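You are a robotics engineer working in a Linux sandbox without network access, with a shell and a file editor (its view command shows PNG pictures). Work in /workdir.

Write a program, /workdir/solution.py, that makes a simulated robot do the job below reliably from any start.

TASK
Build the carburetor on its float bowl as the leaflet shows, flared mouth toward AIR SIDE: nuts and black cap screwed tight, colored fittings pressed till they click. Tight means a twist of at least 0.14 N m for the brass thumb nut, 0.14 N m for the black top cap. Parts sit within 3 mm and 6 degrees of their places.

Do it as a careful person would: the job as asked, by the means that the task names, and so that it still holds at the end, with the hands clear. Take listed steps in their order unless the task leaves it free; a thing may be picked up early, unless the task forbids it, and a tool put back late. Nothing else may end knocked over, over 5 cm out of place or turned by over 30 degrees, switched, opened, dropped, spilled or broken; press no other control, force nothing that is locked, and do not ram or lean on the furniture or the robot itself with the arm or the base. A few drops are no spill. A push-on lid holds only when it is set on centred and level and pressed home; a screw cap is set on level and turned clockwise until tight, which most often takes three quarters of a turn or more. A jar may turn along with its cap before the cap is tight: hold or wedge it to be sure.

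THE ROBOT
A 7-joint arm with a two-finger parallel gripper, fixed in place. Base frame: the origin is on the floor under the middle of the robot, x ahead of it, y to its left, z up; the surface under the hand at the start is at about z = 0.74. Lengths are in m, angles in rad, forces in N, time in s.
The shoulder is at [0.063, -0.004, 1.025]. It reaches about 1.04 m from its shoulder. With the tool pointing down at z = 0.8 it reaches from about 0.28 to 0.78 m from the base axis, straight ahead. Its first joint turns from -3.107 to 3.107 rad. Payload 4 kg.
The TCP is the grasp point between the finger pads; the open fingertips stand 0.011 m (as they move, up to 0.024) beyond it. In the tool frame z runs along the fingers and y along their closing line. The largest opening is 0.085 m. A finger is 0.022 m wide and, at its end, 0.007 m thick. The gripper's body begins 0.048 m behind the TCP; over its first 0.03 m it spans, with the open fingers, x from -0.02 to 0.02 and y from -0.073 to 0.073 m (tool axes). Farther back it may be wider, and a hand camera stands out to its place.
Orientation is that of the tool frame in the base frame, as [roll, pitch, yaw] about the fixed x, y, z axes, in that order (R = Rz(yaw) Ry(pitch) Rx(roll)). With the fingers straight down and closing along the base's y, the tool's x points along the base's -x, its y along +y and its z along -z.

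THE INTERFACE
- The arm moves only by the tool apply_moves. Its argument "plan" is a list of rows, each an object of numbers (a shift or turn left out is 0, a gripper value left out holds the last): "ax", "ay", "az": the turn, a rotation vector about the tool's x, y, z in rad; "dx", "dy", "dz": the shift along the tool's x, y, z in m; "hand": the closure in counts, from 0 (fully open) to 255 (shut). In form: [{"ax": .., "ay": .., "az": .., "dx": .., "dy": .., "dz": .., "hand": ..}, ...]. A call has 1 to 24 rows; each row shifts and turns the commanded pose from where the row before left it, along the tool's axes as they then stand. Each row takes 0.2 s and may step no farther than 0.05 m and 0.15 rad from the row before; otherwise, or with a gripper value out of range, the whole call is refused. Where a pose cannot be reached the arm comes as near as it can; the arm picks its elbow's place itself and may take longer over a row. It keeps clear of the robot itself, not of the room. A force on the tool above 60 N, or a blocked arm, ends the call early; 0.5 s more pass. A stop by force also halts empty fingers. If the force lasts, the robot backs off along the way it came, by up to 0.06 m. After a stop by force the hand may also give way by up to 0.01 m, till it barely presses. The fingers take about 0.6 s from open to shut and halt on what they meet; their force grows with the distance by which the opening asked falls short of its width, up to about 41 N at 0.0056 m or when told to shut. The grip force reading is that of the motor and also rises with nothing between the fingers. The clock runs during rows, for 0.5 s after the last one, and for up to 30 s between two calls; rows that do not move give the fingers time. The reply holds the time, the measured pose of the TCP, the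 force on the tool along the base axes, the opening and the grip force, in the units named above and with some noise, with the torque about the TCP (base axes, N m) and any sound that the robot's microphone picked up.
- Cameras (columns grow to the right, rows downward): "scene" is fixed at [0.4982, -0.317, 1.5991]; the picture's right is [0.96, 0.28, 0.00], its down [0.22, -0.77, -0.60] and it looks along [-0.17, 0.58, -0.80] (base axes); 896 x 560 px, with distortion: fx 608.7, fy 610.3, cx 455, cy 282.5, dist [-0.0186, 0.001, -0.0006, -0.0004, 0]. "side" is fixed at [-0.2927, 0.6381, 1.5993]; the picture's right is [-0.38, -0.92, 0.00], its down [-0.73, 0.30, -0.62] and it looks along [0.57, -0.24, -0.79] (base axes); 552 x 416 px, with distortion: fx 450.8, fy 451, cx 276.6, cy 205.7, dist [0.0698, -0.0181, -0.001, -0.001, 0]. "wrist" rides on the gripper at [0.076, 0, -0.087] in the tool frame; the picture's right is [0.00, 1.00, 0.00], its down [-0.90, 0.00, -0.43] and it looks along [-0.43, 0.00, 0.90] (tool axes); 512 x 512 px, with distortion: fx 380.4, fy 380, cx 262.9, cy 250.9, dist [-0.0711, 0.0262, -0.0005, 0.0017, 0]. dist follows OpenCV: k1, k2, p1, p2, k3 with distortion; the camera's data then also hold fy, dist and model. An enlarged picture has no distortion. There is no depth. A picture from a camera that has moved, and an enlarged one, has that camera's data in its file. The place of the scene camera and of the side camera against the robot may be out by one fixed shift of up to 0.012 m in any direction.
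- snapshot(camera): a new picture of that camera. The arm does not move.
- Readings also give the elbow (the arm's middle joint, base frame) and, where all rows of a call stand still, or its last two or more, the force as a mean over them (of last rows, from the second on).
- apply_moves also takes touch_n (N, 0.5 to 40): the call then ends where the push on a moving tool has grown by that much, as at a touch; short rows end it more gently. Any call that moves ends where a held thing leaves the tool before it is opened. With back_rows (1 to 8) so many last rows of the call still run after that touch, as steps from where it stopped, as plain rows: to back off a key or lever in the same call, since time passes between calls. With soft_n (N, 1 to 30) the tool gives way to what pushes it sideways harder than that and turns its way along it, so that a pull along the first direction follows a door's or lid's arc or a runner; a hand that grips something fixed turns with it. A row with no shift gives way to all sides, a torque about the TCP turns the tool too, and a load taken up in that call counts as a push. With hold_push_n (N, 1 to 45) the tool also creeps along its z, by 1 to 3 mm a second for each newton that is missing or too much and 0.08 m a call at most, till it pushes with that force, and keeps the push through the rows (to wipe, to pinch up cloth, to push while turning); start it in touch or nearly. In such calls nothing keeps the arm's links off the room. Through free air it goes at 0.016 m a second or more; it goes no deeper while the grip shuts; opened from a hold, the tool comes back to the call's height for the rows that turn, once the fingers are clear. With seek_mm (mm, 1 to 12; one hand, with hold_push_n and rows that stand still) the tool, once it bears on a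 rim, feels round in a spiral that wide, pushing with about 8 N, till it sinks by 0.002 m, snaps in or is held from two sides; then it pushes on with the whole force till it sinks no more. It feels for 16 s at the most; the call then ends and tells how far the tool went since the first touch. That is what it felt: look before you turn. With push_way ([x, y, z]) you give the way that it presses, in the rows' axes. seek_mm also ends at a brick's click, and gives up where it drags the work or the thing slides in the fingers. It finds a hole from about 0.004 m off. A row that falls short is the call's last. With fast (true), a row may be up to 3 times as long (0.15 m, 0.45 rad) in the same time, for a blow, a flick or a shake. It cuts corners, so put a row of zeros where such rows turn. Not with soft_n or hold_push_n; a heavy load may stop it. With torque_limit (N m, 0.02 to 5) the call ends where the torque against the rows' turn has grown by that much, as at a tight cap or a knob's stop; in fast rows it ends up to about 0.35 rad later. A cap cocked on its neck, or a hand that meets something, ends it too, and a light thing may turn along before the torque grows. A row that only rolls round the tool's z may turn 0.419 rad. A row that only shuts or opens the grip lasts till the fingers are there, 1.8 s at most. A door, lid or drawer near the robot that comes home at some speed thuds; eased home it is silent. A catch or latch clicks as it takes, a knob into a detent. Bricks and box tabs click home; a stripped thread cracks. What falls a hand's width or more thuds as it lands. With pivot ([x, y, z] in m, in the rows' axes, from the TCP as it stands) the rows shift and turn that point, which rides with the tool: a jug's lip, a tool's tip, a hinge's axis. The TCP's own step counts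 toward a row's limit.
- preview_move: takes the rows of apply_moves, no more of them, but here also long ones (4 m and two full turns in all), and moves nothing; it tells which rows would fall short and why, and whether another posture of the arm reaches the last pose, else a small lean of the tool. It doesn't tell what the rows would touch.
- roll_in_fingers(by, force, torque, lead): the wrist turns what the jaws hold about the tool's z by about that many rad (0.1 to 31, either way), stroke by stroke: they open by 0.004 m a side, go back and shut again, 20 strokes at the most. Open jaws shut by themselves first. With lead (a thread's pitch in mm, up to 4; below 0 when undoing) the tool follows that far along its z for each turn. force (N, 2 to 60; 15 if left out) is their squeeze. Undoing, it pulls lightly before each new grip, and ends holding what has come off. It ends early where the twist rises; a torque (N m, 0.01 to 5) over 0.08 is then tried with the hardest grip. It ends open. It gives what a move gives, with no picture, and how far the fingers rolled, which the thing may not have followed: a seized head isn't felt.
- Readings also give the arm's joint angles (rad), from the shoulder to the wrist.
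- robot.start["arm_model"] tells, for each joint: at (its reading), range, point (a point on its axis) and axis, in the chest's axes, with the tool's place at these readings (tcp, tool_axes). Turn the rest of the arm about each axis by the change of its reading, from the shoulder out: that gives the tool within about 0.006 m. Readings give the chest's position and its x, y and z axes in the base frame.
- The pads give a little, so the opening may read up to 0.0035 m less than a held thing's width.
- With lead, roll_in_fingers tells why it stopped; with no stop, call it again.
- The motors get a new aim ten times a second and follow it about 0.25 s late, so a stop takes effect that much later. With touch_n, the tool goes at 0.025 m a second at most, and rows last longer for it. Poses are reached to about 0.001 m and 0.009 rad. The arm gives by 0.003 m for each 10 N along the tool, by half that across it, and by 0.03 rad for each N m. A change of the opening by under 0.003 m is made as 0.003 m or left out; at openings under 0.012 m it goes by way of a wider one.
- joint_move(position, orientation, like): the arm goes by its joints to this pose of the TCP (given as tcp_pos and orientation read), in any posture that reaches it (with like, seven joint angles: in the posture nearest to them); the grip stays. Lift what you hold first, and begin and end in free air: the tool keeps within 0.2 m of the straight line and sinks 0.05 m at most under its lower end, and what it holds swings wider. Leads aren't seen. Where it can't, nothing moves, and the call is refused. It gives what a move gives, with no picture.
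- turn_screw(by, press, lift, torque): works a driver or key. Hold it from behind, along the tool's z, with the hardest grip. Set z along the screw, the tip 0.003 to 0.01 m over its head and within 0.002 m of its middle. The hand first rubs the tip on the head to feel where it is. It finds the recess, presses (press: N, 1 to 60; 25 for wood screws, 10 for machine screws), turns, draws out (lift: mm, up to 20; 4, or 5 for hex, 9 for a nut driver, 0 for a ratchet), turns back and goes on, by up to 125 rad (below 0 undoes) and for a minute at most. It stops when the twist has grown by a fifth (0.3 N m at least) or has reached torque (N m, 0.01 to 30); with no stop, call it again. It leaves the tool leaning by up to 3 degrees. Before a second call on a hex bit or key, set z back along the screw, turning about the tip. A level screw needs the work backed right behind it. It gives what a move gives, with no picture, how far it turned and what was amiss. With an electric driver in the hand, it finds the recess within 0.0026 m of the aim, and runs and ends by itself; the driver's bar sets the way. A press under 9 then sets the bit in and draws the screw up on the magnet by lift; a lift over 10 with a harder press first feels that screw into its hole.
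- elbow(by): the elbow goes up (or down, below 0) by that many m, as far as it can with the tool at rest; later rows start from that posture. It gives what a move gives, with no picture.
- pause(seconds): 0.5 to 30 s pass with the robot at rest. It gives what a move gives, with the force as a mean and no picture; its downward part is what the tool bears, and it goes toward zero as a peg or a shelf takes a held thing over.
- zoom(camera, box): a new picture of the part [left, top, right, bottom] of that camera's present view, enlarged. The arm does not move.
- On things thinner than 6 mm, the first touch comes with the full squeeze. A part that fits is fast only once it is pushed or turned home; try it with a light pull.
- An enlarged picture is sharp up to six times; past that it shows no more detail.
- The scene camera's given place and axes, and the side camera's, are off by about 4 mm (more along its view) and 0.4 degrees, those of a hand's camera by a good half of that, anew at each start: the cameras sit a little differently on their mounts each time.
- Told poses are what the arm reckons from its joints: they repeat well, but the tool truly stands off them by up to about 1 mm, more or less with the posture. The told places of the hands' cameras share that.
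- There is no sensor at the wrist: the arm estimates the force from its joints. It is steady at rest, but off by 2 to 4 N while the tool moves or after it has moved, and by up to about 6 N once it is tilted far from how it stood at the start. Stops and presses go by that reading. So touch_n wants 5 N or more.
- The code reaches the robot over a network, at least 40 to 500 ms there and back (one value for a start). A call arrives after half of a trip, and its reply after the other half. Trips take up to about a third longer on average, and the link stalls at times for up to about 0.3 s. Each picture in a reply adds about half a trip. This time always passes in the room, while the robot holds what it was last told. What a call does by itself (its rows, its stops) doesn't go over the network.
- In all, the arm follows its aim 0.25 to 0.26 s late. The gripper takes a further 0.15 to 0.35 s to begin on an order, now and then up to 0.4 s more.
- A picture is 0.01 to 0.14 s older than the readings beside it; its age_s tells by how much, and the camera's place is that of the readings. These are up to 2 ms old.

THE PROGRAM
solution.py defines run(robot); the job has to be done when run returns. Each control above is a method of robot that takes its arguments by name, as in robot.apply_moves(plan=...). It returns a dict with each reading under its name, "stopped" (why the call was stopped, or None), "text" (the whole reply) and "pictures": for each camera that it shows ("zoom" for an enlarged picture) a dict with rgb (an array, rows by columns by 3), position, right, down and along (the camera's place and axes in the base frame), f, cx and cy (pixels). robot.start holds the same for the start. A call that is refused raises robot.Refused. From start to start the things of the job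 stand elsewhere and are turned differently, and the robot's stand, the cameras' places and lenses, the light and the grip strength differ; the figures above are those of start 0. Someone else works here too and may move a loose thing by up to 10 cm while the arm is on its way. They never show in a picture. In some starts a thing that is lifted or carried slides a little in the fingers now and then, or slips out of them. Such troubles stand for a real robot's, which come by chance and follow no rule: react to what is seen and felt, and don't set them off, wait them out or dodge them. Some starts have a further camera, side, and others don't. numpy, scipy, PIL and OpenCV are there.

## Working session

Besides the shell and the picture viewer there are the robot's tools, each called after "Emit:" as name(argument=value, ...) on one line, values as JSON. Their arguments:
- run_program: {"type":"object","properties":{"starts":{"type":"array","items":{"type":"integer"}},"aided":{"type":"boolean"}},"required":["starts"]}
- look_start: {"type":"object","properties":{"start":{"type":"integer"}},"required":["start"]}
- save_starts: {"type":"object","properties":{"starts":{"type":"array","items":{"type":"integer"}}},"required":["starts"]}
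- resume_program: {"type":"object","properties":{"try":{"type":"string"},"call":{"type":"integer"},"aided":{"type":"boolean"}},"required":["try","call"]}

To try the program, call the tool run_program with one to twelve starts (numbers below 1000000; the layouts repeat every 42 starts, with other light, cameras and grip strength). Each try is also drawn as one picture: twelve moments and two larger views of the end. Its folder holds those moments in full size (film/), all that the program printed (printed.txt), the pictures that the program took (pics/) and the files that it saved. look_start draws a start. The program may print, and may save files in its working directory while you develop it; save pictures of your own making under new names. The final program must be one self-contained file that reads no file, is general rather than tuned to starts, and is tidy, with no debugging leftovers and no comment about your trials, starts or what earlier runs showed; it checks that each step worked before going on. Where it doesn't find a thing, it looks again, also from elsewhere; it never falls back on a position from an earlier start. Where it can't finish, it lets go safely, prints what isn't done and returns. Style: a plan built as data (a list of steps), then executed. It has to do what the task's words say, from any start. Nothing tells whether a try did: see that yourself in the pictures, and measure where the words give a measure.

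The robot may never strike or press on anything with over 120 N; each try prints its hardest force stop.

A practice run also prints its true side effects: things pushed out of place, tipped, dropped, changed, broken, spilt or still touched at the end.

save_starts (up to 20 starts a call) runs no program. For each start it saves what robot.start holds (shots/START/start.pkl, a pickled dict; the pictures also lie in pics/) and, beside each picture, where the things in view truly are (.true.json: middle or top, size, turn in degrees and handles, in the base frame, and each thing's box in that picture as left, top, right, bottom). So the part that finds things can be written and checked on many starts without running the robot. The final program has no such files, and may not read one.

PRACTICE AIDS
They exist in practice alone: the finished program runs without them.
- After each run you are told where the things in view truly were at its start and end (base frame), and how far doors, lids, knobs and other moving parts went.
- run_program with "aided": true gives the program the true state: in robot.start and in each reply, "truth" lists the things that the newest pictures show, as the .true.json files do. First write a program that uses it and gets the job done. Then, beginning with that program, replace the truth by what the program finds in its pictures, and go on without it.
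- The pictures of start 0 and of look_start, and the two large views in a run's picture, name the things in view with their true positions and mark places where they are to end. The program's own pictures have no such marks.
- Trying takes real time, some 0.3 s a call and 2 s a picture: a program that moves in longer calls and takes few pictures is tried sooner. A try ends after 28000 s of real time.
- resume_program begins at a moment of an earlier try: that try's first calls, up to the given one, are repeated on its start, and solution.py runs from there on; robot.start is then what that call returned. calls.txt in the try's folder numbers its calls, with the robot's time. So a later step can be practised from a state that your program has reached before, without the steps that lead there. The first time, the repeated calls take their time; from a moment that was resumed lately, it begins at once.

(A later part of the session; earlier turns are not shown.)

Emit:
run_program(starts=[46,45,64,65,49,51,52,53,54,57,58,59], aided=true)

```text
start 46: the program ran to its end; ended at 2061 s after 1182 calls; force stops 0; side effects: none; picture: runs/040_start46/film.png
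truly, at the start (base frame, m): black float middle [0.41, 0.265, 0.752], turned 121.0 degrees; black float middle [0.084, 0.661, 0.752], turned 119.0 degrees; green bowl gasket middle [0.106, 0.502, 0.755], turned -45.0 degrees; carburetor body middle [0.29, 0.398, 0.779], turned 114.0 degrees; throttle slide middle [0.477, 0.24, 0.769], turned 73.0 degrees; brass jet needle middle [0.588, 0.262, 0.778], turned -45.0 degrees; slide spring middle [0.326, 0.228, 0.752], turned 92.0 degrees; brass thumb nut middle [0.287, 0.65, 0.751], turned 24.0 degrees; brass thumb nut middle [0.471, 0.494, 0.751], turned -60.0 degrees; black top cap middle [0.769, 0.182, 0.758], turned -29.0 degrees; red cable boot middle [0.585, 0.301, 0.748], turned -70.0 degrees; blue choke plunger middle [0.623, 0.066, 0.748], turned -101.0 degrees; yellow vent cap middle [0.672, 0.177, 0.773], turned -45.0 degrees; white fuel inlet middle [0.714, 0.134, 0.779], turned -45.0 degrees
truly, at the end (base frame, m): black float middle [0.482, 0.366, 0.776], turned 135.0 degrees; black float middle [0.459, 0.39, 0.776], turned 136.0 degrees; green bowl gasket middle [0.471, 0.378, 0.793], turned 135.0 degrees; carburetor body middle [0.469, 0.377, 0.834], turned -45.0 degrees; throttle slide middle [0.471, 0.379, 0.836], turned 87.0 degrees; brass jet needle middle [0.471, 0.379, 0.838], turned -111.0 degrees; slide spring middle [0.471, 0.379, 0.872], turned 93.0 degrees; brass thumb nut middle [0.515, 0.333, 0.815], turned -91.0 degrees; brass thumb nut middle [0.425, 0.424, 0.815], turned -79.0 degrees; black top cap middle [0.471, 0.379, 0.882], turned 154.0 degrees; red cable boot middle [0.471, 0.379, 0.903], turned -69.0 degrees; blue choke plunger middle [0.496, 0.404, 0.859], turned -49.0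 degrees; yellow vent cap middle [0.444, 0.352, 0.859], turned -15.0 degrees; white fuel inlet middle [0.476, 0.345, 0.848], turned 76.0 degrees
Done: first float on its pin
Done: second float on its pin
Done: gasket over the studs
Done: body over the studs
Done: first thumb nut
Done: second thumb nut
Done: white inlet in the side boss
Done: blue choke in the rear boss
Done: yellow vent in the front boss
Done: slide in the tower
Done: needle in the slide
Done: spring in the slide
Done: black cap on the tower
Done: red boot on the cap

start 45: the program ran to its end; ended at 1962 s after 1013 calls; force stops 0; side effects: none; picture: runs/040_start45/film.png
truly, at the start (base frame, m): black float middle [0.511, 0.31, 0.752], turned 14.0 degrees; black float middle [0.283, 0.446, 0.752], turned -1.0 degrees; green bowl gasket middle [0.141, 0.608, 0.755], turned -45.0 degrees; carburetor body middle [0.413, 0.589, 0.779], turned 90.0 degrees; throttle slide middle [0.505, 0.162, 0.769], turned 14.0 degrees; brass jet needle middle [0.623, 0.368, 0.778], turned -45.0 degrees; slide spring middle [0.535, 0.228, 0.752], turned 21.0 degrees; brass thumb nut middle [0.353, 0.47, 0.751], turned -141.0 degrees; brass thumb nut middle [0.261, 0.69, 0.751], turned 52.0 degrees; black top cap middle [0.412, 0.316, 0.758], turned -10.0 degrees; red cable boot middle [0.466, 0.276, 0.748], turned -69.0 degrees; blue choke plunger middle [0.815, 0.203, 0.748], turned -155.0 degrees; yellow vent cap middle [0.707, 0.283, 0.773], turned -45.0 degrees; white fuel inlet middle [0.749, 0.241, 0.779], turned -45.0 degrees
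truly, at the end (base frame, m): black float middle [0.493, 0.496, 0.776], turned -44.0 degrees; black float middle [0.517, 0.473, 0.776], turned -45.0 degrees; green bowl gasket middle [0.505, 0.484, 0.793], turned -45.0 degrees; carburetor body middle [0.504, 0.484, 0.834], turned -45.0 degrees; throttle slide middle [0.505, 0.485, 0.836], turned 57.0 degrees; brass jet needle middle [0.504, 0.485, 0.838], turned -19.0 degrees; slide spring middle [0.505, 0.485, 0.872], turned 36.0 degrees; brass thumb nut middle [0.46, 0.53, 0.815], turned 124.0 degrees; brass thumb nut middle [0.551, 0.439, 0.815], turned 93.0 degrees; black top cap middle [0.505, 0.485, 0.882], turned 143.0 degrees; red cable boot middle [0.505, 0.485, 0.903], turned -68.0 degrees; blue choke plunger middle [0.531, 0.511, 0.859], turned -33.0 degrees; yellow vent cap middle [0.478, 0.458, 0.859], turned 0.0 degrees; white fuel inlet middle [0.511, 0.451, 0.848], turned 90.0 degrees
Done: first float on its pin
second float on its pin: the float is no longer at its place
Done: second float on its pin
Done: gasket over the studs
Done: body over the studs
Done: first thumb nut
Done: second thumb nut
Done: white inlet in the side boss
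Done: blue choke in the rear boss
Done: yellow vent in the front boss
Done: slide in the tower
Done: needle in the slide
Done: spring in the slide
Done: black cap on the tower
Done: red boot on the cap

start 64: the program ran to its end; ended at 2416 s after 1137 calls; force stops 0; side effects: none; picture: runs/040_start64/film.png
truly, at the start (base frame, m): black float middle [0.297, 0.521, 0.752], turned -152.0 degrees; black float middle [0.597, 0.427, 0.752], turned -78.0 degrees; green bowl gasket middle [0.177, 0.502, 0.755], turned -45.0 degrees; carburetor body middle [0.326, 0.631, 0.779], turned -58.0 degrees; throttle slide middle [0.932, 0.101, 0.769], turned 104.0 degrees; brass jet needle middle [0.659, 0.262, 0.778], turned -45.0 degrees; slide spring middle [0.699, 0.332, 0.752], turned 149.0 degrees; brass thumb nut middle [0.442, 0.264, 0.751], turned 150.0 degrees; brass thumb nut middle [0.409, 0.516, 0.751], turned 135.0 degrees; black top cap middle [0.825, 0.188, 0.758], turned -170.0 degrees; red cable boot middle [0.658, 0.377, 0.748], turned -133.0 degrees; blue choke plunger middle [0.42, 0.449, 0.748], turned -96.0 degrees; yellow vent cap middle [0.742, 0.177, 0.773], turned -45.0 degrees; white fuel inlet middle [0.785, 0.135, 0.779], turned -45.0 degrees
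truly, at the end (base frame, m): black float middle [0.529, 0.39, 0.776], turned 136.0 degrees; black float middle [0.552, 0.366, 0.776], turned 137.0 degrees; green bowl gasket middle [0.54, 0.379, 0.793], turned 135.0 degrees; carburetor body middle [0.54, 0.377, 0.834], turned -45.0 degrees; throttle slide middle [0.541, 0.379, 0.836], turned 129.0 degrees; brass jet needle middle [0.542, 0.378, 0.838], turned -45.0 degrees; slide spring middle [0.542, 0.379, 0.872], turned 166.0 degrees; brass thumb nut middle [0.496, 0.424, 0.815], turned 90.0 degrees; brass thumb nut middle [0.586, 0.333, 0.815], turned 91.0 degrees; black top cap middle [0.541, 0.379, 0.882], turned -25.0 degrees; red cable boot middle [0.541, 0.379, 0.903], turned 144.0 degrees; blue choke plunger middle [0.567, 0.404, 0.859], turned -82.0 degrees; yellow vent cap middle [0.514, 0.352, 0.859], turned 30.0 degrees; white fuel inlet middle [0.547, 0.345, 0.848], turned 44.0 degrees
first float on its pin: the float is no longer at its place
Done: first float on its pin
Done: second float on its pin
Done: gasket over the studs
Done: body over the studs
Done: first thumb nut
Done: second thumb nut
Done: white inlet in the side boss
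Done: blue choke in the rear boss
Done: yellow vent in the front boss
Done: slide in the tower
Done: needle in the slide
Done: spring in the slide
Done: black cap on the tower
Done: red boot on the cap

start 65: the program ran to its end; ended at 1870 s after 918 calls; force stops 0; side effects: none; picture: runs/040_start65/film.png
truly, at the start (base frame, m): black float middle [0.224, 0.589, 0.752], turned -139.0 degrees; black float middle [0.474, 0.567, 0.752], turned -10.0 degrees; green bowl gasket middle [0.106, 0.573, 0.755], turned -45.0 degrees; carburetor body middle [0.284, 0.448, 0.779], turned 99.0 degrees; throttle slide middle [0.371, 0.237, 0.769], turned 59.0 degrees; brass jet needle middle [0.588, 0.333, 0.778], turned -45.0 degrees; slide spring middle [0.301, 0.277, 0.752], turned 11.0 degrees; brass thumb nut middle [0.298, 0.705, 0.751], turned 20.0 degrees; brass thumb nut middle [0.204, 0.705, 0.751], turned 62.0 degrees; black top cap middle [0.493, 0.296, 0.758], turned 111.0 degrees; red cable boot middle [0.216, 0.305, 0.748], turned 22.0 degrees; blue choke plunger middle [0.464, 0.181, 0.748], turned -174.0 degrees; yellow vent cap middle [0.672, 0.248, 0.773], turned -45.0 degrees; white fuel inlet middle [0.714, 0.205, 0.779], turned -45.0 degrees
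truly, at the end (base frame, m): black float middle [0.46, 0.46, 0.776], turned 135.0 degrees; black float middle [0.481, 0.437, 0.776], turned -45.0 degrees; green bowl gasket middle [0.47, 0.448, 0.793], turned -45.0 degrees; carburetor body middle [0.469, 0.448, 0.834], turned -45.0 degrees; throttle slide middle [0.471, 0.45, 0.836], turned 76.0 degrees; brass jet needle middle [0.47, 0.451, 0.838], turned -37.0 degrees; slide spring middle [0.471, 0.45, 0.872], turned 12.0 degrees; brass thumb nut middle [0.515, 0.404, 0.815], turned -94.0 degrees; brass thumb nut middle [0.425, 0.494, 0.815], turned -79.0 degrees; black top cap middle [0.471, 0.45, 0.882], turned -81.0 degrees; red cable boot middle [0.471, 0.45, 0.903], turned -59.0 degrees; blue choke plunger middle [0.496, 0.475, 0.859], turned 168.0 degrees; yellow vent cap middle [0.444, 0.423, 0.859], turned -30.0 degrees; white fuel inlet middle [0.476, 0.416, 0.848], turned 44.0 degrees
Done: first float on its pin
Done: second float on its pin
Done: gasket over the studs
Done: body over the studs
Done: first thumb nut
Done: second thumb nut
Done: white inlet in the side boss
Done: blue choke in the rear boss
Done: yellow vent in the front boss
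Done: slide in the tower
Done: needle in the slide
Done: spring in the slide
Done: black cap on the tower
Done: red boot on the cap

start 49: the program ran to its end; ended at 2020 s after 968 calls; force stops 0; side effects: none; picture: runs/040_start49/film.png
truly, at the start (base frame, m): black float middle [0.184, 0.317, 0.752], turned 160.0 degrees; black float middle [0.194, 0.705, 0.752], turned -73.0 degrees; green bowl gasket middle [0.072, 0.536, 0.755], turned -40.0 degrees; carburetor body middle [0.271, 0.549, 0.779], turned -113.0 degrees; throttle slide middle [0.746, 0.226, 0.769], turned -58.0 degrees; brass jet needle middle [0.553, 0.298, 0.778], turned -45.0 degrees; slide spring middle [0.27, 0.26, 0.752], turned -165.0 degrees; brass thumb nut middle [0.274, 0.742, 0.751], turned 37.0 degrees; brass thumb nut middle [0.086, 0.424, 0.751], turned -147.0 degrees; black top cap middle [0.337, 0.301, 0.758], turned -102.0 degrees; red cable boot middle [0.675, 0.209, 0.748], turned 140.0 degrees; blue choke plunger middle [0.455, 0.099, 0.748], turned -144.0 degrees; yellow vent cap middle [0.636, 0.212, 0.773], turned -45.0 degrees; white fuel inlet middle [0.679, 0.17, 0.779], turned -45.0 degrees
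truly, at the end (base frame, m): black float middle [0.446, 0.402, 0.776], turned 136.0 degrees; black float middle [0.423, 0.426, 0.776], turned -45.0 degrees; green bowl gasket middle [0.435, 0.414, 0.793], turned -45.0 degrees; carburetor body middle [0.434, 0.413, 0.834], turned -45.0 degrees; throttle slide middle [0.435, 0.414, 0.836], turned -31.0 degrees; brass jet needle middle [0.435, 0.415, 0.838], turned -36.0 degrees; slide spring middle [0.435, 0.415, 0.872], turned -166.0 degrees; brass thumb nut middle [0.39, 0.459, 0.815], turned -63.0 degrees; brass thumb nut middle [0.48, 0.368, 0.815], turned -86.0 degrees; black top cap middle [0.435, 0.414, 0.882], turned 66.0 degrees; red cable boot middle [0.435, 0.414, 0.903], turned 147.0 degrees; blue choke plunger middle [0.46, 0.44, 0.859], turned -51.0 degrees; yellow vent cap middle [0.408, 0.387, 0.859], turned -30.0 degrees; white fuel inlet middle [0.441, 0.38, 0.848], turned 30.0 degrees
Done: first float on its pin
Done: second float on its pin
Done: gasket over the studs
Done: body over the studs
first thumb nut: the thumb nut is no longer at its place
Done: first thumb nut
Done: second thumb nut
Done: white inlet in the side boss
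Done: blue choke in the rear boss
Done: yellow vent in the front boss
Done: slide in the tower
Done: needle in the slide
Done: spring in the slide
Done: black cap on the tower
Done: red boot on the cap

start 51: the program ran to its end; ended at 1726 s after 947 calls; force stops 0; side effects: none; picture: runs/040_start51/film.png
truly, at the start (base frame, m): black float middle [0.457, 0.273, 0.752], turned 68.0 degrees; black float middle [0.336, 0.381, 0.752], turned 151.0 degrees; green bowl gasket middle [0.035, 0.573, 0.755], turned -45.0 degrees; carburetor body middle [0.213, 0.572, 0.779], turned 38.0 degrees; throttle slide middle [0.736, 0.175, 0.769], turned -70.0 degrees; brass jet needle middle [0.517, 0.333, 0.778], turned -45.0 degrees; slide spring middle [0.537, 0.379, 0.752], turned 142.0 degrees; brass thumb nut middle [0.174, 0.436, 0.751], turned 115.0 degrees; brass thumb nut middle [0.199, 0.696, 0.751], turned 111.0 degrees; black top cap middle [0.483, 0.108, 0.758], turned -67.0 degrees; red cable boot middle [0.238, 0.261, 0.748], turned 140.0 degrees; blue choke plunger middle [0.458, 0.175, 0.748], turned -85.0 degrees; yellow vent cap middle [0.601, 0.247, 0.773], turned -45.0 degrees; white fuel inlet middle [0.643, 0.205, 0.779], turned -45.0 degrees
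truly, at the end (base frame, m): black float middle [0.387, 0.461, 0.776], turned 135.0 degrees; black float middle [0.412, 0.437, 0.776], turned 135.0 degrees; green bowl gasket middle [0.399, 0.45, 0.793], turned -45.0 degrees; carburetor body middle [0.397, 0.448, 0.834], turned -45.0 degrees; throttle slide middle [0.398, 0.449, 0.836], turned -21.0 degrees; brass jet needle middle [0.398, 0.449, 0.838], turned -109.0 degrees; slide spring middle [0.398, 0.449, 0.872], turned 159.0 degrees; brass thumb nut middle [0.445, 0.404, 0.815], turned -70.0 degrees; brass thumb nut middle [0.354, 0.494, 0.815], turned 86.0 degrees; black top cap middle [0.399, 0.449, 0.882], turned 121.0 degrees; red cable boot middle [0.399, 0.449, 0.903], turned -50.0 degrees; blue choke plunger middle [0.424, 0.475, 0.859], turned -81.0 degrees; yellow vent cap middle [0.372, 0.422, 0.859], turned -15.0 degrees; white fuel inlet middle [0.405, 0.415, 0.848], turned 16.0 degrees
Done: first float on its pin
Done: second float on its pin
Done: gasket over the studs
Done: body over the studs
Done: first thumb nut
Done: second thumb nut
Done: white inlet in the side boss
Done: blue choke in the rear boss
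Done: yellow vent in the front boss
Done: slide in the tower
Done: needle in the slide
Done: spring in the slide
Done: black cap on the tower
Done: red boot on the cap

start 52: the program ran to its end; ended at 1828 s after 1019 calls; force stops 0; side effects: none; picture: runs/040_start52/film.png
truly, at the start (base frame, m): black float middle [0.399, 0.254, 0.752], turned -120.0 degrees; black float middle [0.273, 0.427, 0.752], turned -100.0 degrees; green bowl gasket middle [0.141, 0.467, 0.755], turned -45.0 degrees; carburetor body middle [0.379, 0.453, 0.779], turned 138.0 degrees; throttle slide middle [0.57, 0.144, 0.769], turned 122.0 degrees; brass jet needle middle [0.623, 0.227, 0.778], turned -45.0 degrees; slide spring middle [0.709, 0.039, 0.752], turned 170.0 degrees; brass thumb nut middle [0.148, 0.618, 0.751], turned 144.0 degrees; brass thumb nut middle [0.45, 0.524, 0.751], turned 110.0 degrees; black top cap middle [0.449, 0.076, 0.758], turned 7.0 degrees; red cable boot middle [0.574, 0.0, 0.748], turned 94.0 degrees; blue choke plunger middle [0.346, 0.317, 0.748], turned -126.0 degrees; yellow vent cap middle [0.707, 0.142, 0.773], turned -45.0 degrees; white fuel inlet middle [0.75, 0.099, 0.779], turned -45.0 degrees; carburetor leaflet middle [0.52, 0.683, 0.873], turned -45.0 degrees
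truly, at the end (base frame, m): black float middle [0.494, 0.355, 0.776], turned -45.0 degrees; black float middle [0.517, 0.331, 0.776], turned -45.0 degrees; green bowl gasket middle [0.506, 0.344, 0.793], turned 135.0 degrees; carburetor body middle [0.504, 0.342, 0.834], turned -45.0 degrees; throttle slide middle [0.505, 0.343, 0.836], turned 145.0 degrees; brass jet needle middle [0.506, 0.344, 0.838], turned 35.0 degrees; slide spring middle [0.505, 0.343, 0.872], turned -145.0 degrees; brass thumb nut middle [0.46, 0.388, 0.815], turned -83.0 degrees; brass thumb nut middle [0.551, 0.298, 0.815], turned -75.0 degrees; black top cap middle [0.505, 0.343, 0.882], turned 180.0 degrees; red cable boot middle [0.505, 0.343, 0.903], turned -66.0 degrees; blue choke plunger middle [0.531, 0.368, 0.859], turned -50.0 degrees; yellow vent cap middle [0.478, 0.316, 0.859], turned 15.0 degrees; white fuel inlet middle [0.511, 0.309, 0.848], turned 29.0 degrees
Done: first float on its pin
Done: second float on its pin
Done: gasket over the studs
body over the studs: there is no room to put the carburetor body in its place
Done: body over the studs
Done: first thumb nut
Done: second thumb nut
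Done: white inlet in the side boss
Done: blue choke in the rear boss
Done: yellow vent in the front boss
Done: slide in the tower
Done: needle in the slide
Done: spring in the slide
Done: black cap on the tower
Done: red boot on the cap

start 53: the program ran to its end; ended at 1841 s after 1023 calls; force stops 0; side effects: none; picture: runs/040_start53/film.png
truly, at the start (base frame, m): black float middle [0.179, 0.424, 0.752], turned 55.0 degrees; black float middle [0.074, 0.729, 0.752], turned -152.0 degrees; green bowl gasket middle [0.106, 0.573, 0.755], turned -45.0 degrees; carburetor body middle [0.288, 0.481, 0.779], turned 34.0 degrees; throttle slide middle [0.426, 0.266, 0.769], turned -12.0 degrees; brass jet needle middle [0.588, 0.333, 0.778], turned -45.0 degrees; slide spring middle [0.36, 0.218, 0.752], turned -155.0 degrees; brass thumb nut middle [0.237, 0.613, 0.751], turned 31.0 degrees; brass thumb nut middle [0.205, 0.719, 0.751], turned -1.0 degrees; black top cap middle [0.474, 0.138, 0.758], turned -41.0 degrees; red cable boot middle [0.373, 0.401, 0.748], turned 10.0 degrees; blue choke plunger middle [0.777, 0.249, 0.748], turned -23.0 degrees; yellow vent cap middle [0.672, 0.248, 0.773], turned -45.0 degrees; white fuel inlet middle [0.714, 0.205, 0.779], turned -45.0 degrees
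truly, at the end (base frame, m): black float middle [0.481, 0.438, 0.776], turned -46.0 degrees; black float middle [0.459, 0.461, 0.776], turned 133.0 degrees; green bowl gasket middle [0.47, 0.45, 0.793], turned -45.0 degrees; carburetor body middle [0.468, 0.448, 0.834], turned -45.0 degrees; throttle slide middle [0.47, 0.45, 0.836], turned 5.0 degrees; brass jet needle middle [0.47, 0.451, 0.838], turned 19.0 degrees; slide spring middle [0.47, 0.45, 0.872], turned -144.0 degrees; brass thumb nut middle [0.425, 0.494, 0.815], turned -89.0 degrees; brass thumb nut middle [0.515, 0.404, 0.815], turned -9.0 degrees; black top cap middle [0.47, 0.45, 0.882], turned 141.0 degrees; red cable boot middle [0.47, 0.45, 0.903], turned -66.0 degrees; blue choke plunger middle [0.495, 0.475, 0.859], turned -111.0 degrees; yellow vent cap middle [0.443, 0.423, 0.859], turned -16.0 degrees; white fuel inlet middle [0.475, 0.416, 0.848], turned 30.0 degrees
Done: first float on its pin
Done: second float on its pin
Done: gasket over the studs
Done: body over the studs
Done: first thumb nut
second thumb nut: the thumb nut is no longer at its place
Done: second thumb nut
Done: white inlet in the side boss
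Done: blue choke in the rear boss
Done: yellow vent in the front boss
Done: slide in the tower
Done: needle in the slide
Done: spring in the slide
Done: black cap on the tower
Done: red boot on the cap

start 54: the program ran to its end; ended at 1773 s after 973 calls; force stops 0; side effects: none; picture: runs/040_start54/film.png
truly, at the start (base frame, m): black float middle [0.314, 0.279, 0.752], turned -18.0 degrees; black float middle [0.276, 0.357, 0.752], turned 87.0 degrees; green bowl gasket middle [0.177, 0.431, 0.755], turned -45.0 degrees; carburetor body middle [0.383, 0.473, 0.779], turned -136.0 degrees; throttle slide middle [0.514, 0.077, 0.769], turned 93.0 degrees; brass jet needle middle [0.659, 0.191, 0.778], turned -45.0 degrees; slide spring middle [0.683, 0.103, 0.752], turned -142.0 degrees; brass thumb nut middle [0.439, 0.405, 0.751], turned -88.0 degrees; brass thumb nut middle [0.448, 0.262, 0.751], turned -112.0 degrees; black top cap middle [0.588, 0.018, 0.758], turned -41.0 degrees; red cable boot middle [0.601, 0.373, 0.748], turned 169.0 degrees; blue choke plunger middle [0.836, -0.011, 0.748], turned -24.0 degrees; yellow vent cap middle [0.742, 0.106, 0.773], turned -45.0 degrees; white fuel inlet middle [0.785, 0.064, 0.779], turned -45.0 degrees
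truly, at the end (base frame, m): black float middle [0.529, 0.318, 0.776], turned -46.0 degrees; black float middle [0.553, 0.297, 0.776], turned 136.0 degrees; green bowl gasket middle [0.541, 0.308, 0.793], turned 135.0 degrees; carburetor body middle [0.54, 0.306, 0.834], turned -45.0 degrees; throttle slide middle [0.542, 0.307, 0.836], turned 110.0 degrees; brass jet needle middle [0.542, 0.308, 0.838], turned -51.0 degrees; slide spring middle [0.542, 0.308, 0.872], turned -127.0 degrees; brass thumb nut middle [0.496, 0.353, 0.815], turned -86.0 degrees; brass thumb nut middle [0.586, 0.262, 0.815], turned -78.0 degrees; black top cap middle [0.542, 0.308, 0.882], turned 142.0 degrees; red cable boot middle [0.542, 0.308, 0.903], turned 120.0 degrees; blue choke plunger middle [0.567, 0.333, 0.859], turned -150.0 degrees; yellow vent cap middle [0.515, 0.281, 0.859], turned -15.0 degrees; white fuel inlet middle [0.547, 0.274, 0.848], turned 0.0 degrees
Done: first float on its pin
Done: second float on its pin
Done: gasket over the studs
Done: body over the studs
Done: first thumb nut
Done: second thumb nut
Done: white inlet in the side boss
Done: blue choke in the rear boss
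Done: yellow vent in the front boss
Done: slide in the tower
Done: needle in the slide
Done: spring in the slide
Done: black cap on the tower
Done: red boot on the cap

start 57: the program ran to its end; ended at 1962 s after 1042 calls; force stops 0; side effects: none; picture: runs/040_start57/film.png
truly, at the start (base frame, m): black float middle [0.185, 0.378, 0.752], turned 89.0 degrees; black float middle [0.29, 0.581, 0.752], turned 124.0 degrees; green bowl gasket middle [0.106, 0.573, 0.755], turned -45.0 degrees; carburetor body middle [0.341, 0.344, 0.779], turned -155.0 degrees; throttle slide middle [0.513, 0.176, 0.769], turned -147.0 degrees; brass jet needle middle [0.588, 0.333, 0.778], turned -45.0 degrees; slide spring middle [0.782, 0.208, 0.752], turned -104.0 degrees; brass thumb nut middle [0.231, 0.703, 0.751], turned 69.0 degrees; brass thumb nut middle [0.402, 0.593, 0.751], turned 180.0 degrees; black top cap middle [0.628, 0.058, 0.758], turned 137.0 degrees; red cable boot middle [0.471, 0.298, 0.748], turned -45.0 degrees; blue choke plunger middle [0.615, 0.171, 0.748], turned -11.0 degrees; yellow vent cap middle [0.672, 0.248, 0.773], turned -45.0 degrees; white fuel inlet middle [0.714, 0.205, 0.779], turned -45.0 degrees
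truly, at the end (base frame, m): black float middle [0.458, 0.461, 0.776], turned 137.0 degrees; black float middle [0.482, 0.437, 0.776], turned 135.0 degrees; green bowl gasket middle [0.471, 0.449, 0.793], turned -45.0 degrees; carburetor body middle [0.469, 0.447, 0.834], turned -45.0 degrees; throttle slide middle [0.47, 0.449, 0.836], turned -124.0 degrees; brass jet needle middle [0.47, 0.449, 0.838], turned -19.0 degrees; slide spring middle [0.47, 0.448, 0.872], turned -77.0 degrees; brass thumb nut middle [0.425, 0.494, 0.815], turned -82.0 degrees; brass thumb nut middle [0.515, 0.404, 0.815], turned -78.0 degrees; black top cap middle [0.471, 0.449, 0.882], turned -38.0 degrees; red cable boot middle [0.471, 0.449, 0.903], turned 153.0 degrees; blue choke plunger middle [0.496, 0.474, 0.859], turned -67.0 degrees; yellow vent cap middle [0.444, 0.422, 0.859], turned 3.0 degrees; white fuel inlet middle [0.477, 0.415, 0.848], turned 44.0 degrees
Done: first float on its pin
second float on its pin: the float is no longer at its place
Done: second float on its pin
Done: gasket over the studs
Done: body over the studs
Done: first thumb nut
second thumb nut: the thumb nut slipped out of the fingers
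Done: second thumb nut
Done: white inlet in the side boss
Done: blue choke in the rear boss
Done: yellow vent in the front boss
Done: slide in the tower
Done: needle in the slide
Done: spring in the slide
Done: black cap on the tower
Done: red boot on the cap

start 58: the program ran to its end; ended at 2225 s after 1036 calls; force stops 0; side effects: none; picture: runs/040_start58/film.png
truly, at the start (base frame, m): black float middle [0.241, 0.383, 0.752], turned -55.0 degrees; black float middle [0.322, 0.295, 0.752], turned -1.0 degrees; green bowl gasket middle [0.141, 0.467, 0.755], turned -45.0 degrees; carburetor body middle [0.386, 0.418, 0.779], turned -163.0 degrees; throttle slide middle [0.588, 0.109, 0.769], turned 83.0 degrees; brass jet needle middle [0.623, 0.227, 0.778], turned -45.0 degrees; slide spring middle [0.444, 0.173, 0.752], turned -64.0 degrees; brass thumb nut middle [0.229, 0.512, 0.751], turned 138.0 degrees; brass thumb nut middle [0.223, 0.677, 0.751], turned 52.0 degrees; black top cap middle [0.722, 0.022, 0.758], turned -131.0 degrees; red cable boot middle [0.376, 0.253, 0.748], turned -109.0 degrees; blue choke plunger middle [0.472, 0.088, 0.748], turned -95.0 degrees; yellow vent cap middle [0.707, 0.141, 0.773], turned -45.0 degrees; white fuel inlet middle [0.75, 0.099, 0.779], turned -45.0 degrees; carburetor leaflet middle [0.5, 0.664, 0.873], turned -39.0 degrees
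truly, at the end (base frame, m): black float middle [0.518, 0.331, 0.776], turned -45.0 degrees; black float middle [0.494, 0.355, 0.776], turned -46.0 degrees; green bowl gasket middle [0.505, 0.343, 0.793], turned 135.0 degrees; carburetor body middle [0.504, 0.342, 0.834], turned -45.0 degrees; throttle slide middle [0.506, 0.343, 0.836], turned 113.0 degrees; brass jet needle middle [0.506, 0.343, 0.838], turned 0.0 degrees; slide spring middle [0.506, 0.344, 0.872], turned -50.0 degrees; brass thumb nut middle [0.46, 0.388, 0.815], turned -95.0 degrees; brass thumb nut middle [0.551, 0.298, 0.815], turned -91.0 degrees; black top cap middle [0.506, 0.343, 0.882], turned 58.0 degrees; red cable boot middle [0.506, 0.343, 0.903], turned 136.0 degrees; blue choke plunger middle [0.531, 0.369, 0.859], turned -83.0 degrees; yellow vent cap middle [0.479, 0.317, 0.859], turned 0.0 degrees; white fuel inlet middle [0.511, 0.309, 0.848], turned 44.0 degrees
Done: first float on its pin
Done: second float on its pin
Done: gasket over the studs
Done: body over the studs
Done: first thumb nut
Done: second thumb nut
Done: white inlet in the side boss
Done: blue choke in the rear boss
Done: yellow vent in the front boss
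Done: slide in the tower
Done: needle in the slide
Done: spring in the slide
Done: black cap on the tower
Done: red boot on the cap

start 59: the program ran to its end; ended at 2139 s after 918 calls; force stops 0; side effects: none; picture: runs/040_start59/film.png
truly, at the start (base frame, m): black float middle [0.434, -0.02, 0.752], turned 67.0 degrees; black float middle [0.552, 0.111, 0.752], turned -10.0 degrees; green bowl gasket middle [0.38, 0.28, 0.755], turned -90.0 degrees; carburetor body middle [0.556, 0.241, 0.779], turned -120.0 degrees; throttle slide middle [0.626, -0.273, 0.769], turned -56.0 degrees; brass jet needle middle [0.551, -0.231, 0.778], turned -90.0 degrees; slide spring middle [0.363, 0.102, 0.752], turned -7.0 degrees; brass thumb nut middle [0.295, 0.322, 0.751], turned 85.0 degrees; brass thumb nut middle [0.505, 0.397, 0.751], turned -136.0 degrees; black top cap middle [0.54, -0.49, 0.758], turned 26.0 degrees; red cable boot middle [0.323, -0.079, 0.748], turned -149.0 degrees; blue choke plunger middle [0.635, -0.38, 0.748], turned -116.0 degrees; yellow vent cap middle [0.55, -0.35, 0.773], turned -90.0 degrees; white fuel inlet middle [0.55, -0.41, 0.779], turned -90.0 degrees
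truly, at the end (base frame, m): black float middle [0.55, -0.082, 0.776], turned 90.0 degrees; black float middle [0.55, -0.049, 0.776], turned -89.0 degrees; green bowl gasket middle [0.55, -0.066, 0.793], turned 90.0 degrees; carburetor body middle [0.549, -0.066, 0.834], turned -90.0 degrees; throttle slide middle [0.55, -0.066, 0.836], turned 142.0 degrees; brass jet needle middle [0.551, -0.066, 0.838], turned -64.0 degrees; slide spring middle [0.55, -0.065, 0.872], turned -22.0 degrees; brass thumb nut middle [0.55, -0.129, 0.815], turned -123.0 degrees; brass thumb nut middle [0.55, -0.001, 0.815], turned -84.0 degrees; black top cap middle [0.551, -0.066, 0.882], turned -147.0 degrees; red cable boot middle [0.551, -0.066, 0.903], turned 78.0 degrees; blue choke plunger middle [0.587, -0.066, 0.859], turned -99.0 degrees; yellow vent cap middle [0.513, -0.066, 0.859], turned -60.0 degrees; white fuel inlet middle [0.53, -0.094, 0.848], turned -1.0 degrees
Done: first float on its pin
Done: second float on its pin
Done: gasket over the studs
Done: body over the studs
first thumb nut: the thumb nut is no longer at its place
Done: first thumb nut
Done: second thumb nut
Done: white inlet in the side boss
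Done: blue choke in the rear boss
Done: yellow vent in the front boss
Done: slide in the tower
Done: needle in the slide
Done: spring in the slide
Done: black cap on the tower
Done: red boot on the cap
```

```bash
cd /workdir; for s in 53 45 59 49 46 65; do echo "--- $s g=$(grep -E "'hand': 255.* w=2" runs/040_start$s/log.txt | sed -E 's/.* g=([0-9]+).*/\1/' | sort -n | awk '{a[NR]=$1} END{printf "%s", a[int((NR+1)/2)]}')"; sed -n '/^== 4/,/^== 6/p' runs/040_start$s/log.txt | grep -E "^# (over|twist|truth|bear|borne|check)" | cut -c1-100 | awk '/^# over/{printf "o%s ", $3; next} /^# twist/{printf "%s ", $3; next} /^# check/{printf "chk z%s ", $(NF-3); next} /^# bear/{printf "B "; next} /^# borne/{next} {sub(/# truth brass thumb nut/,""); sub(/tilt 0/,""); sub(/z .*\]/,""); print}'; done; grep -l -i "crack" runs/040*/log.txt
```

```text
--- 53 g=42
o2.81 o13.43 o12.52 o13.60 o13.20 o6.41 0.14 0.06 0.10 0.09 0.07 0.18 0.20 0.17 chk z0.  [-63.4   0.7]   yaw -89 bowl -45
o-0.65 o11.79 o6.29 -0.10 0.28 0.08 0.08 0.16 0.24 0.12 0.36 chk z-0.2  [-63.4   0.7]   yaw -89 bowl -45
 [63.9 -0.2]   yaw -9 bowl -45
--- 45 g=33
o0.61 o-0.05 o7.03 0.25 0.16 0.19  [-63.7  -0. ]   yaw 130 bowl -45
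B B chk z0.6  [-63.7  -0. ]   yaw 123 bowl -45
o-0.01 o6.98 0.07 0.13 0.19 0.14 0.21 0.09 0.21 0.29  [-63.7  -0. ]   yaw 123 bowl -45
 [65.  -1.1]   yaw 95 bowl -45
B B chk z-0.2  [-63.7  -0. ]   yaw 123 bowl -45
 [65.  -1.1]   yaw 93 bowl -45
--- 59 g=45
o1.07 o6.85 0.25 0.26 0.20 chk z-0.  [-63.7  -0.6]   yaw -84 bowl -90
o0.01 o12.51 o6.51 0.25 0.19 0.24 chk z-0.5  [64.3 -0.5]   yaw -123 bowl -90
 [-63.7  -0.6]   yaw -84 bowl -90
--- 49 g=41
o-0.01 o6.68 0.37 0.21 0.23 chk z-0.3  [-63.6   0.5]   yaw -63 bowl -45
o0.83 o6.76 0.21 0.26 0.07 0.11 0.22 0.03 0.24 0.21 chk z0.5  [-63.6   0.5]   yaw -63 bowl -45
 [64.4 -0.4]   yaw -86 bowl -45
--- 46 g=25
o1.13 o6.72 0.18 0.15 0.21 0.16  [-65.1  -0. ]   yaw -66 bowl -45
B B chk z-0.6  [-65.1  -0. ]   yaw -80 bowl -45
o-0.00 o6.65 0.21 0.10 0.11 0.26 0.21 0.07 0.10 -0.02 0.19 0.06 0.16 0.04 0.13 0.04 -0.11 0.06 0.26 0.12 0.02 0.18 0.21 0.13 0.22  [62.8 -1.5]   yaw -83 bowl -45
 [-65.1  -0. ]   yaw -80 bowl -45
B B chk z0.2  [62.8 -1.5]   yaw -91 bowl -45
 [-65.1  -0. ]   yaw -80 bowl -45
--- 65 g=34
o-0.01 o13.28 o6.58 0.35 0.16 0.19  [-63.5  -0.7]   yaw -77 bowl -45
B B chk z-0.1  [-63.5  -0.7]   yaw -80 bowl -45
o0.77 o5.99 -0.04 -0.00 0.01 0.18 0.18 0.09 0.16  [63.8 -0.9]   yaw -91 bowl -45
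 [-63.5  -0.7]   yaw -80 bowl -45
B B chk z-0.4  [63.8 -0.9]   yaw -94 bowl -45
 [-63.5  -0.7]   yaw -80 bowl -45
```

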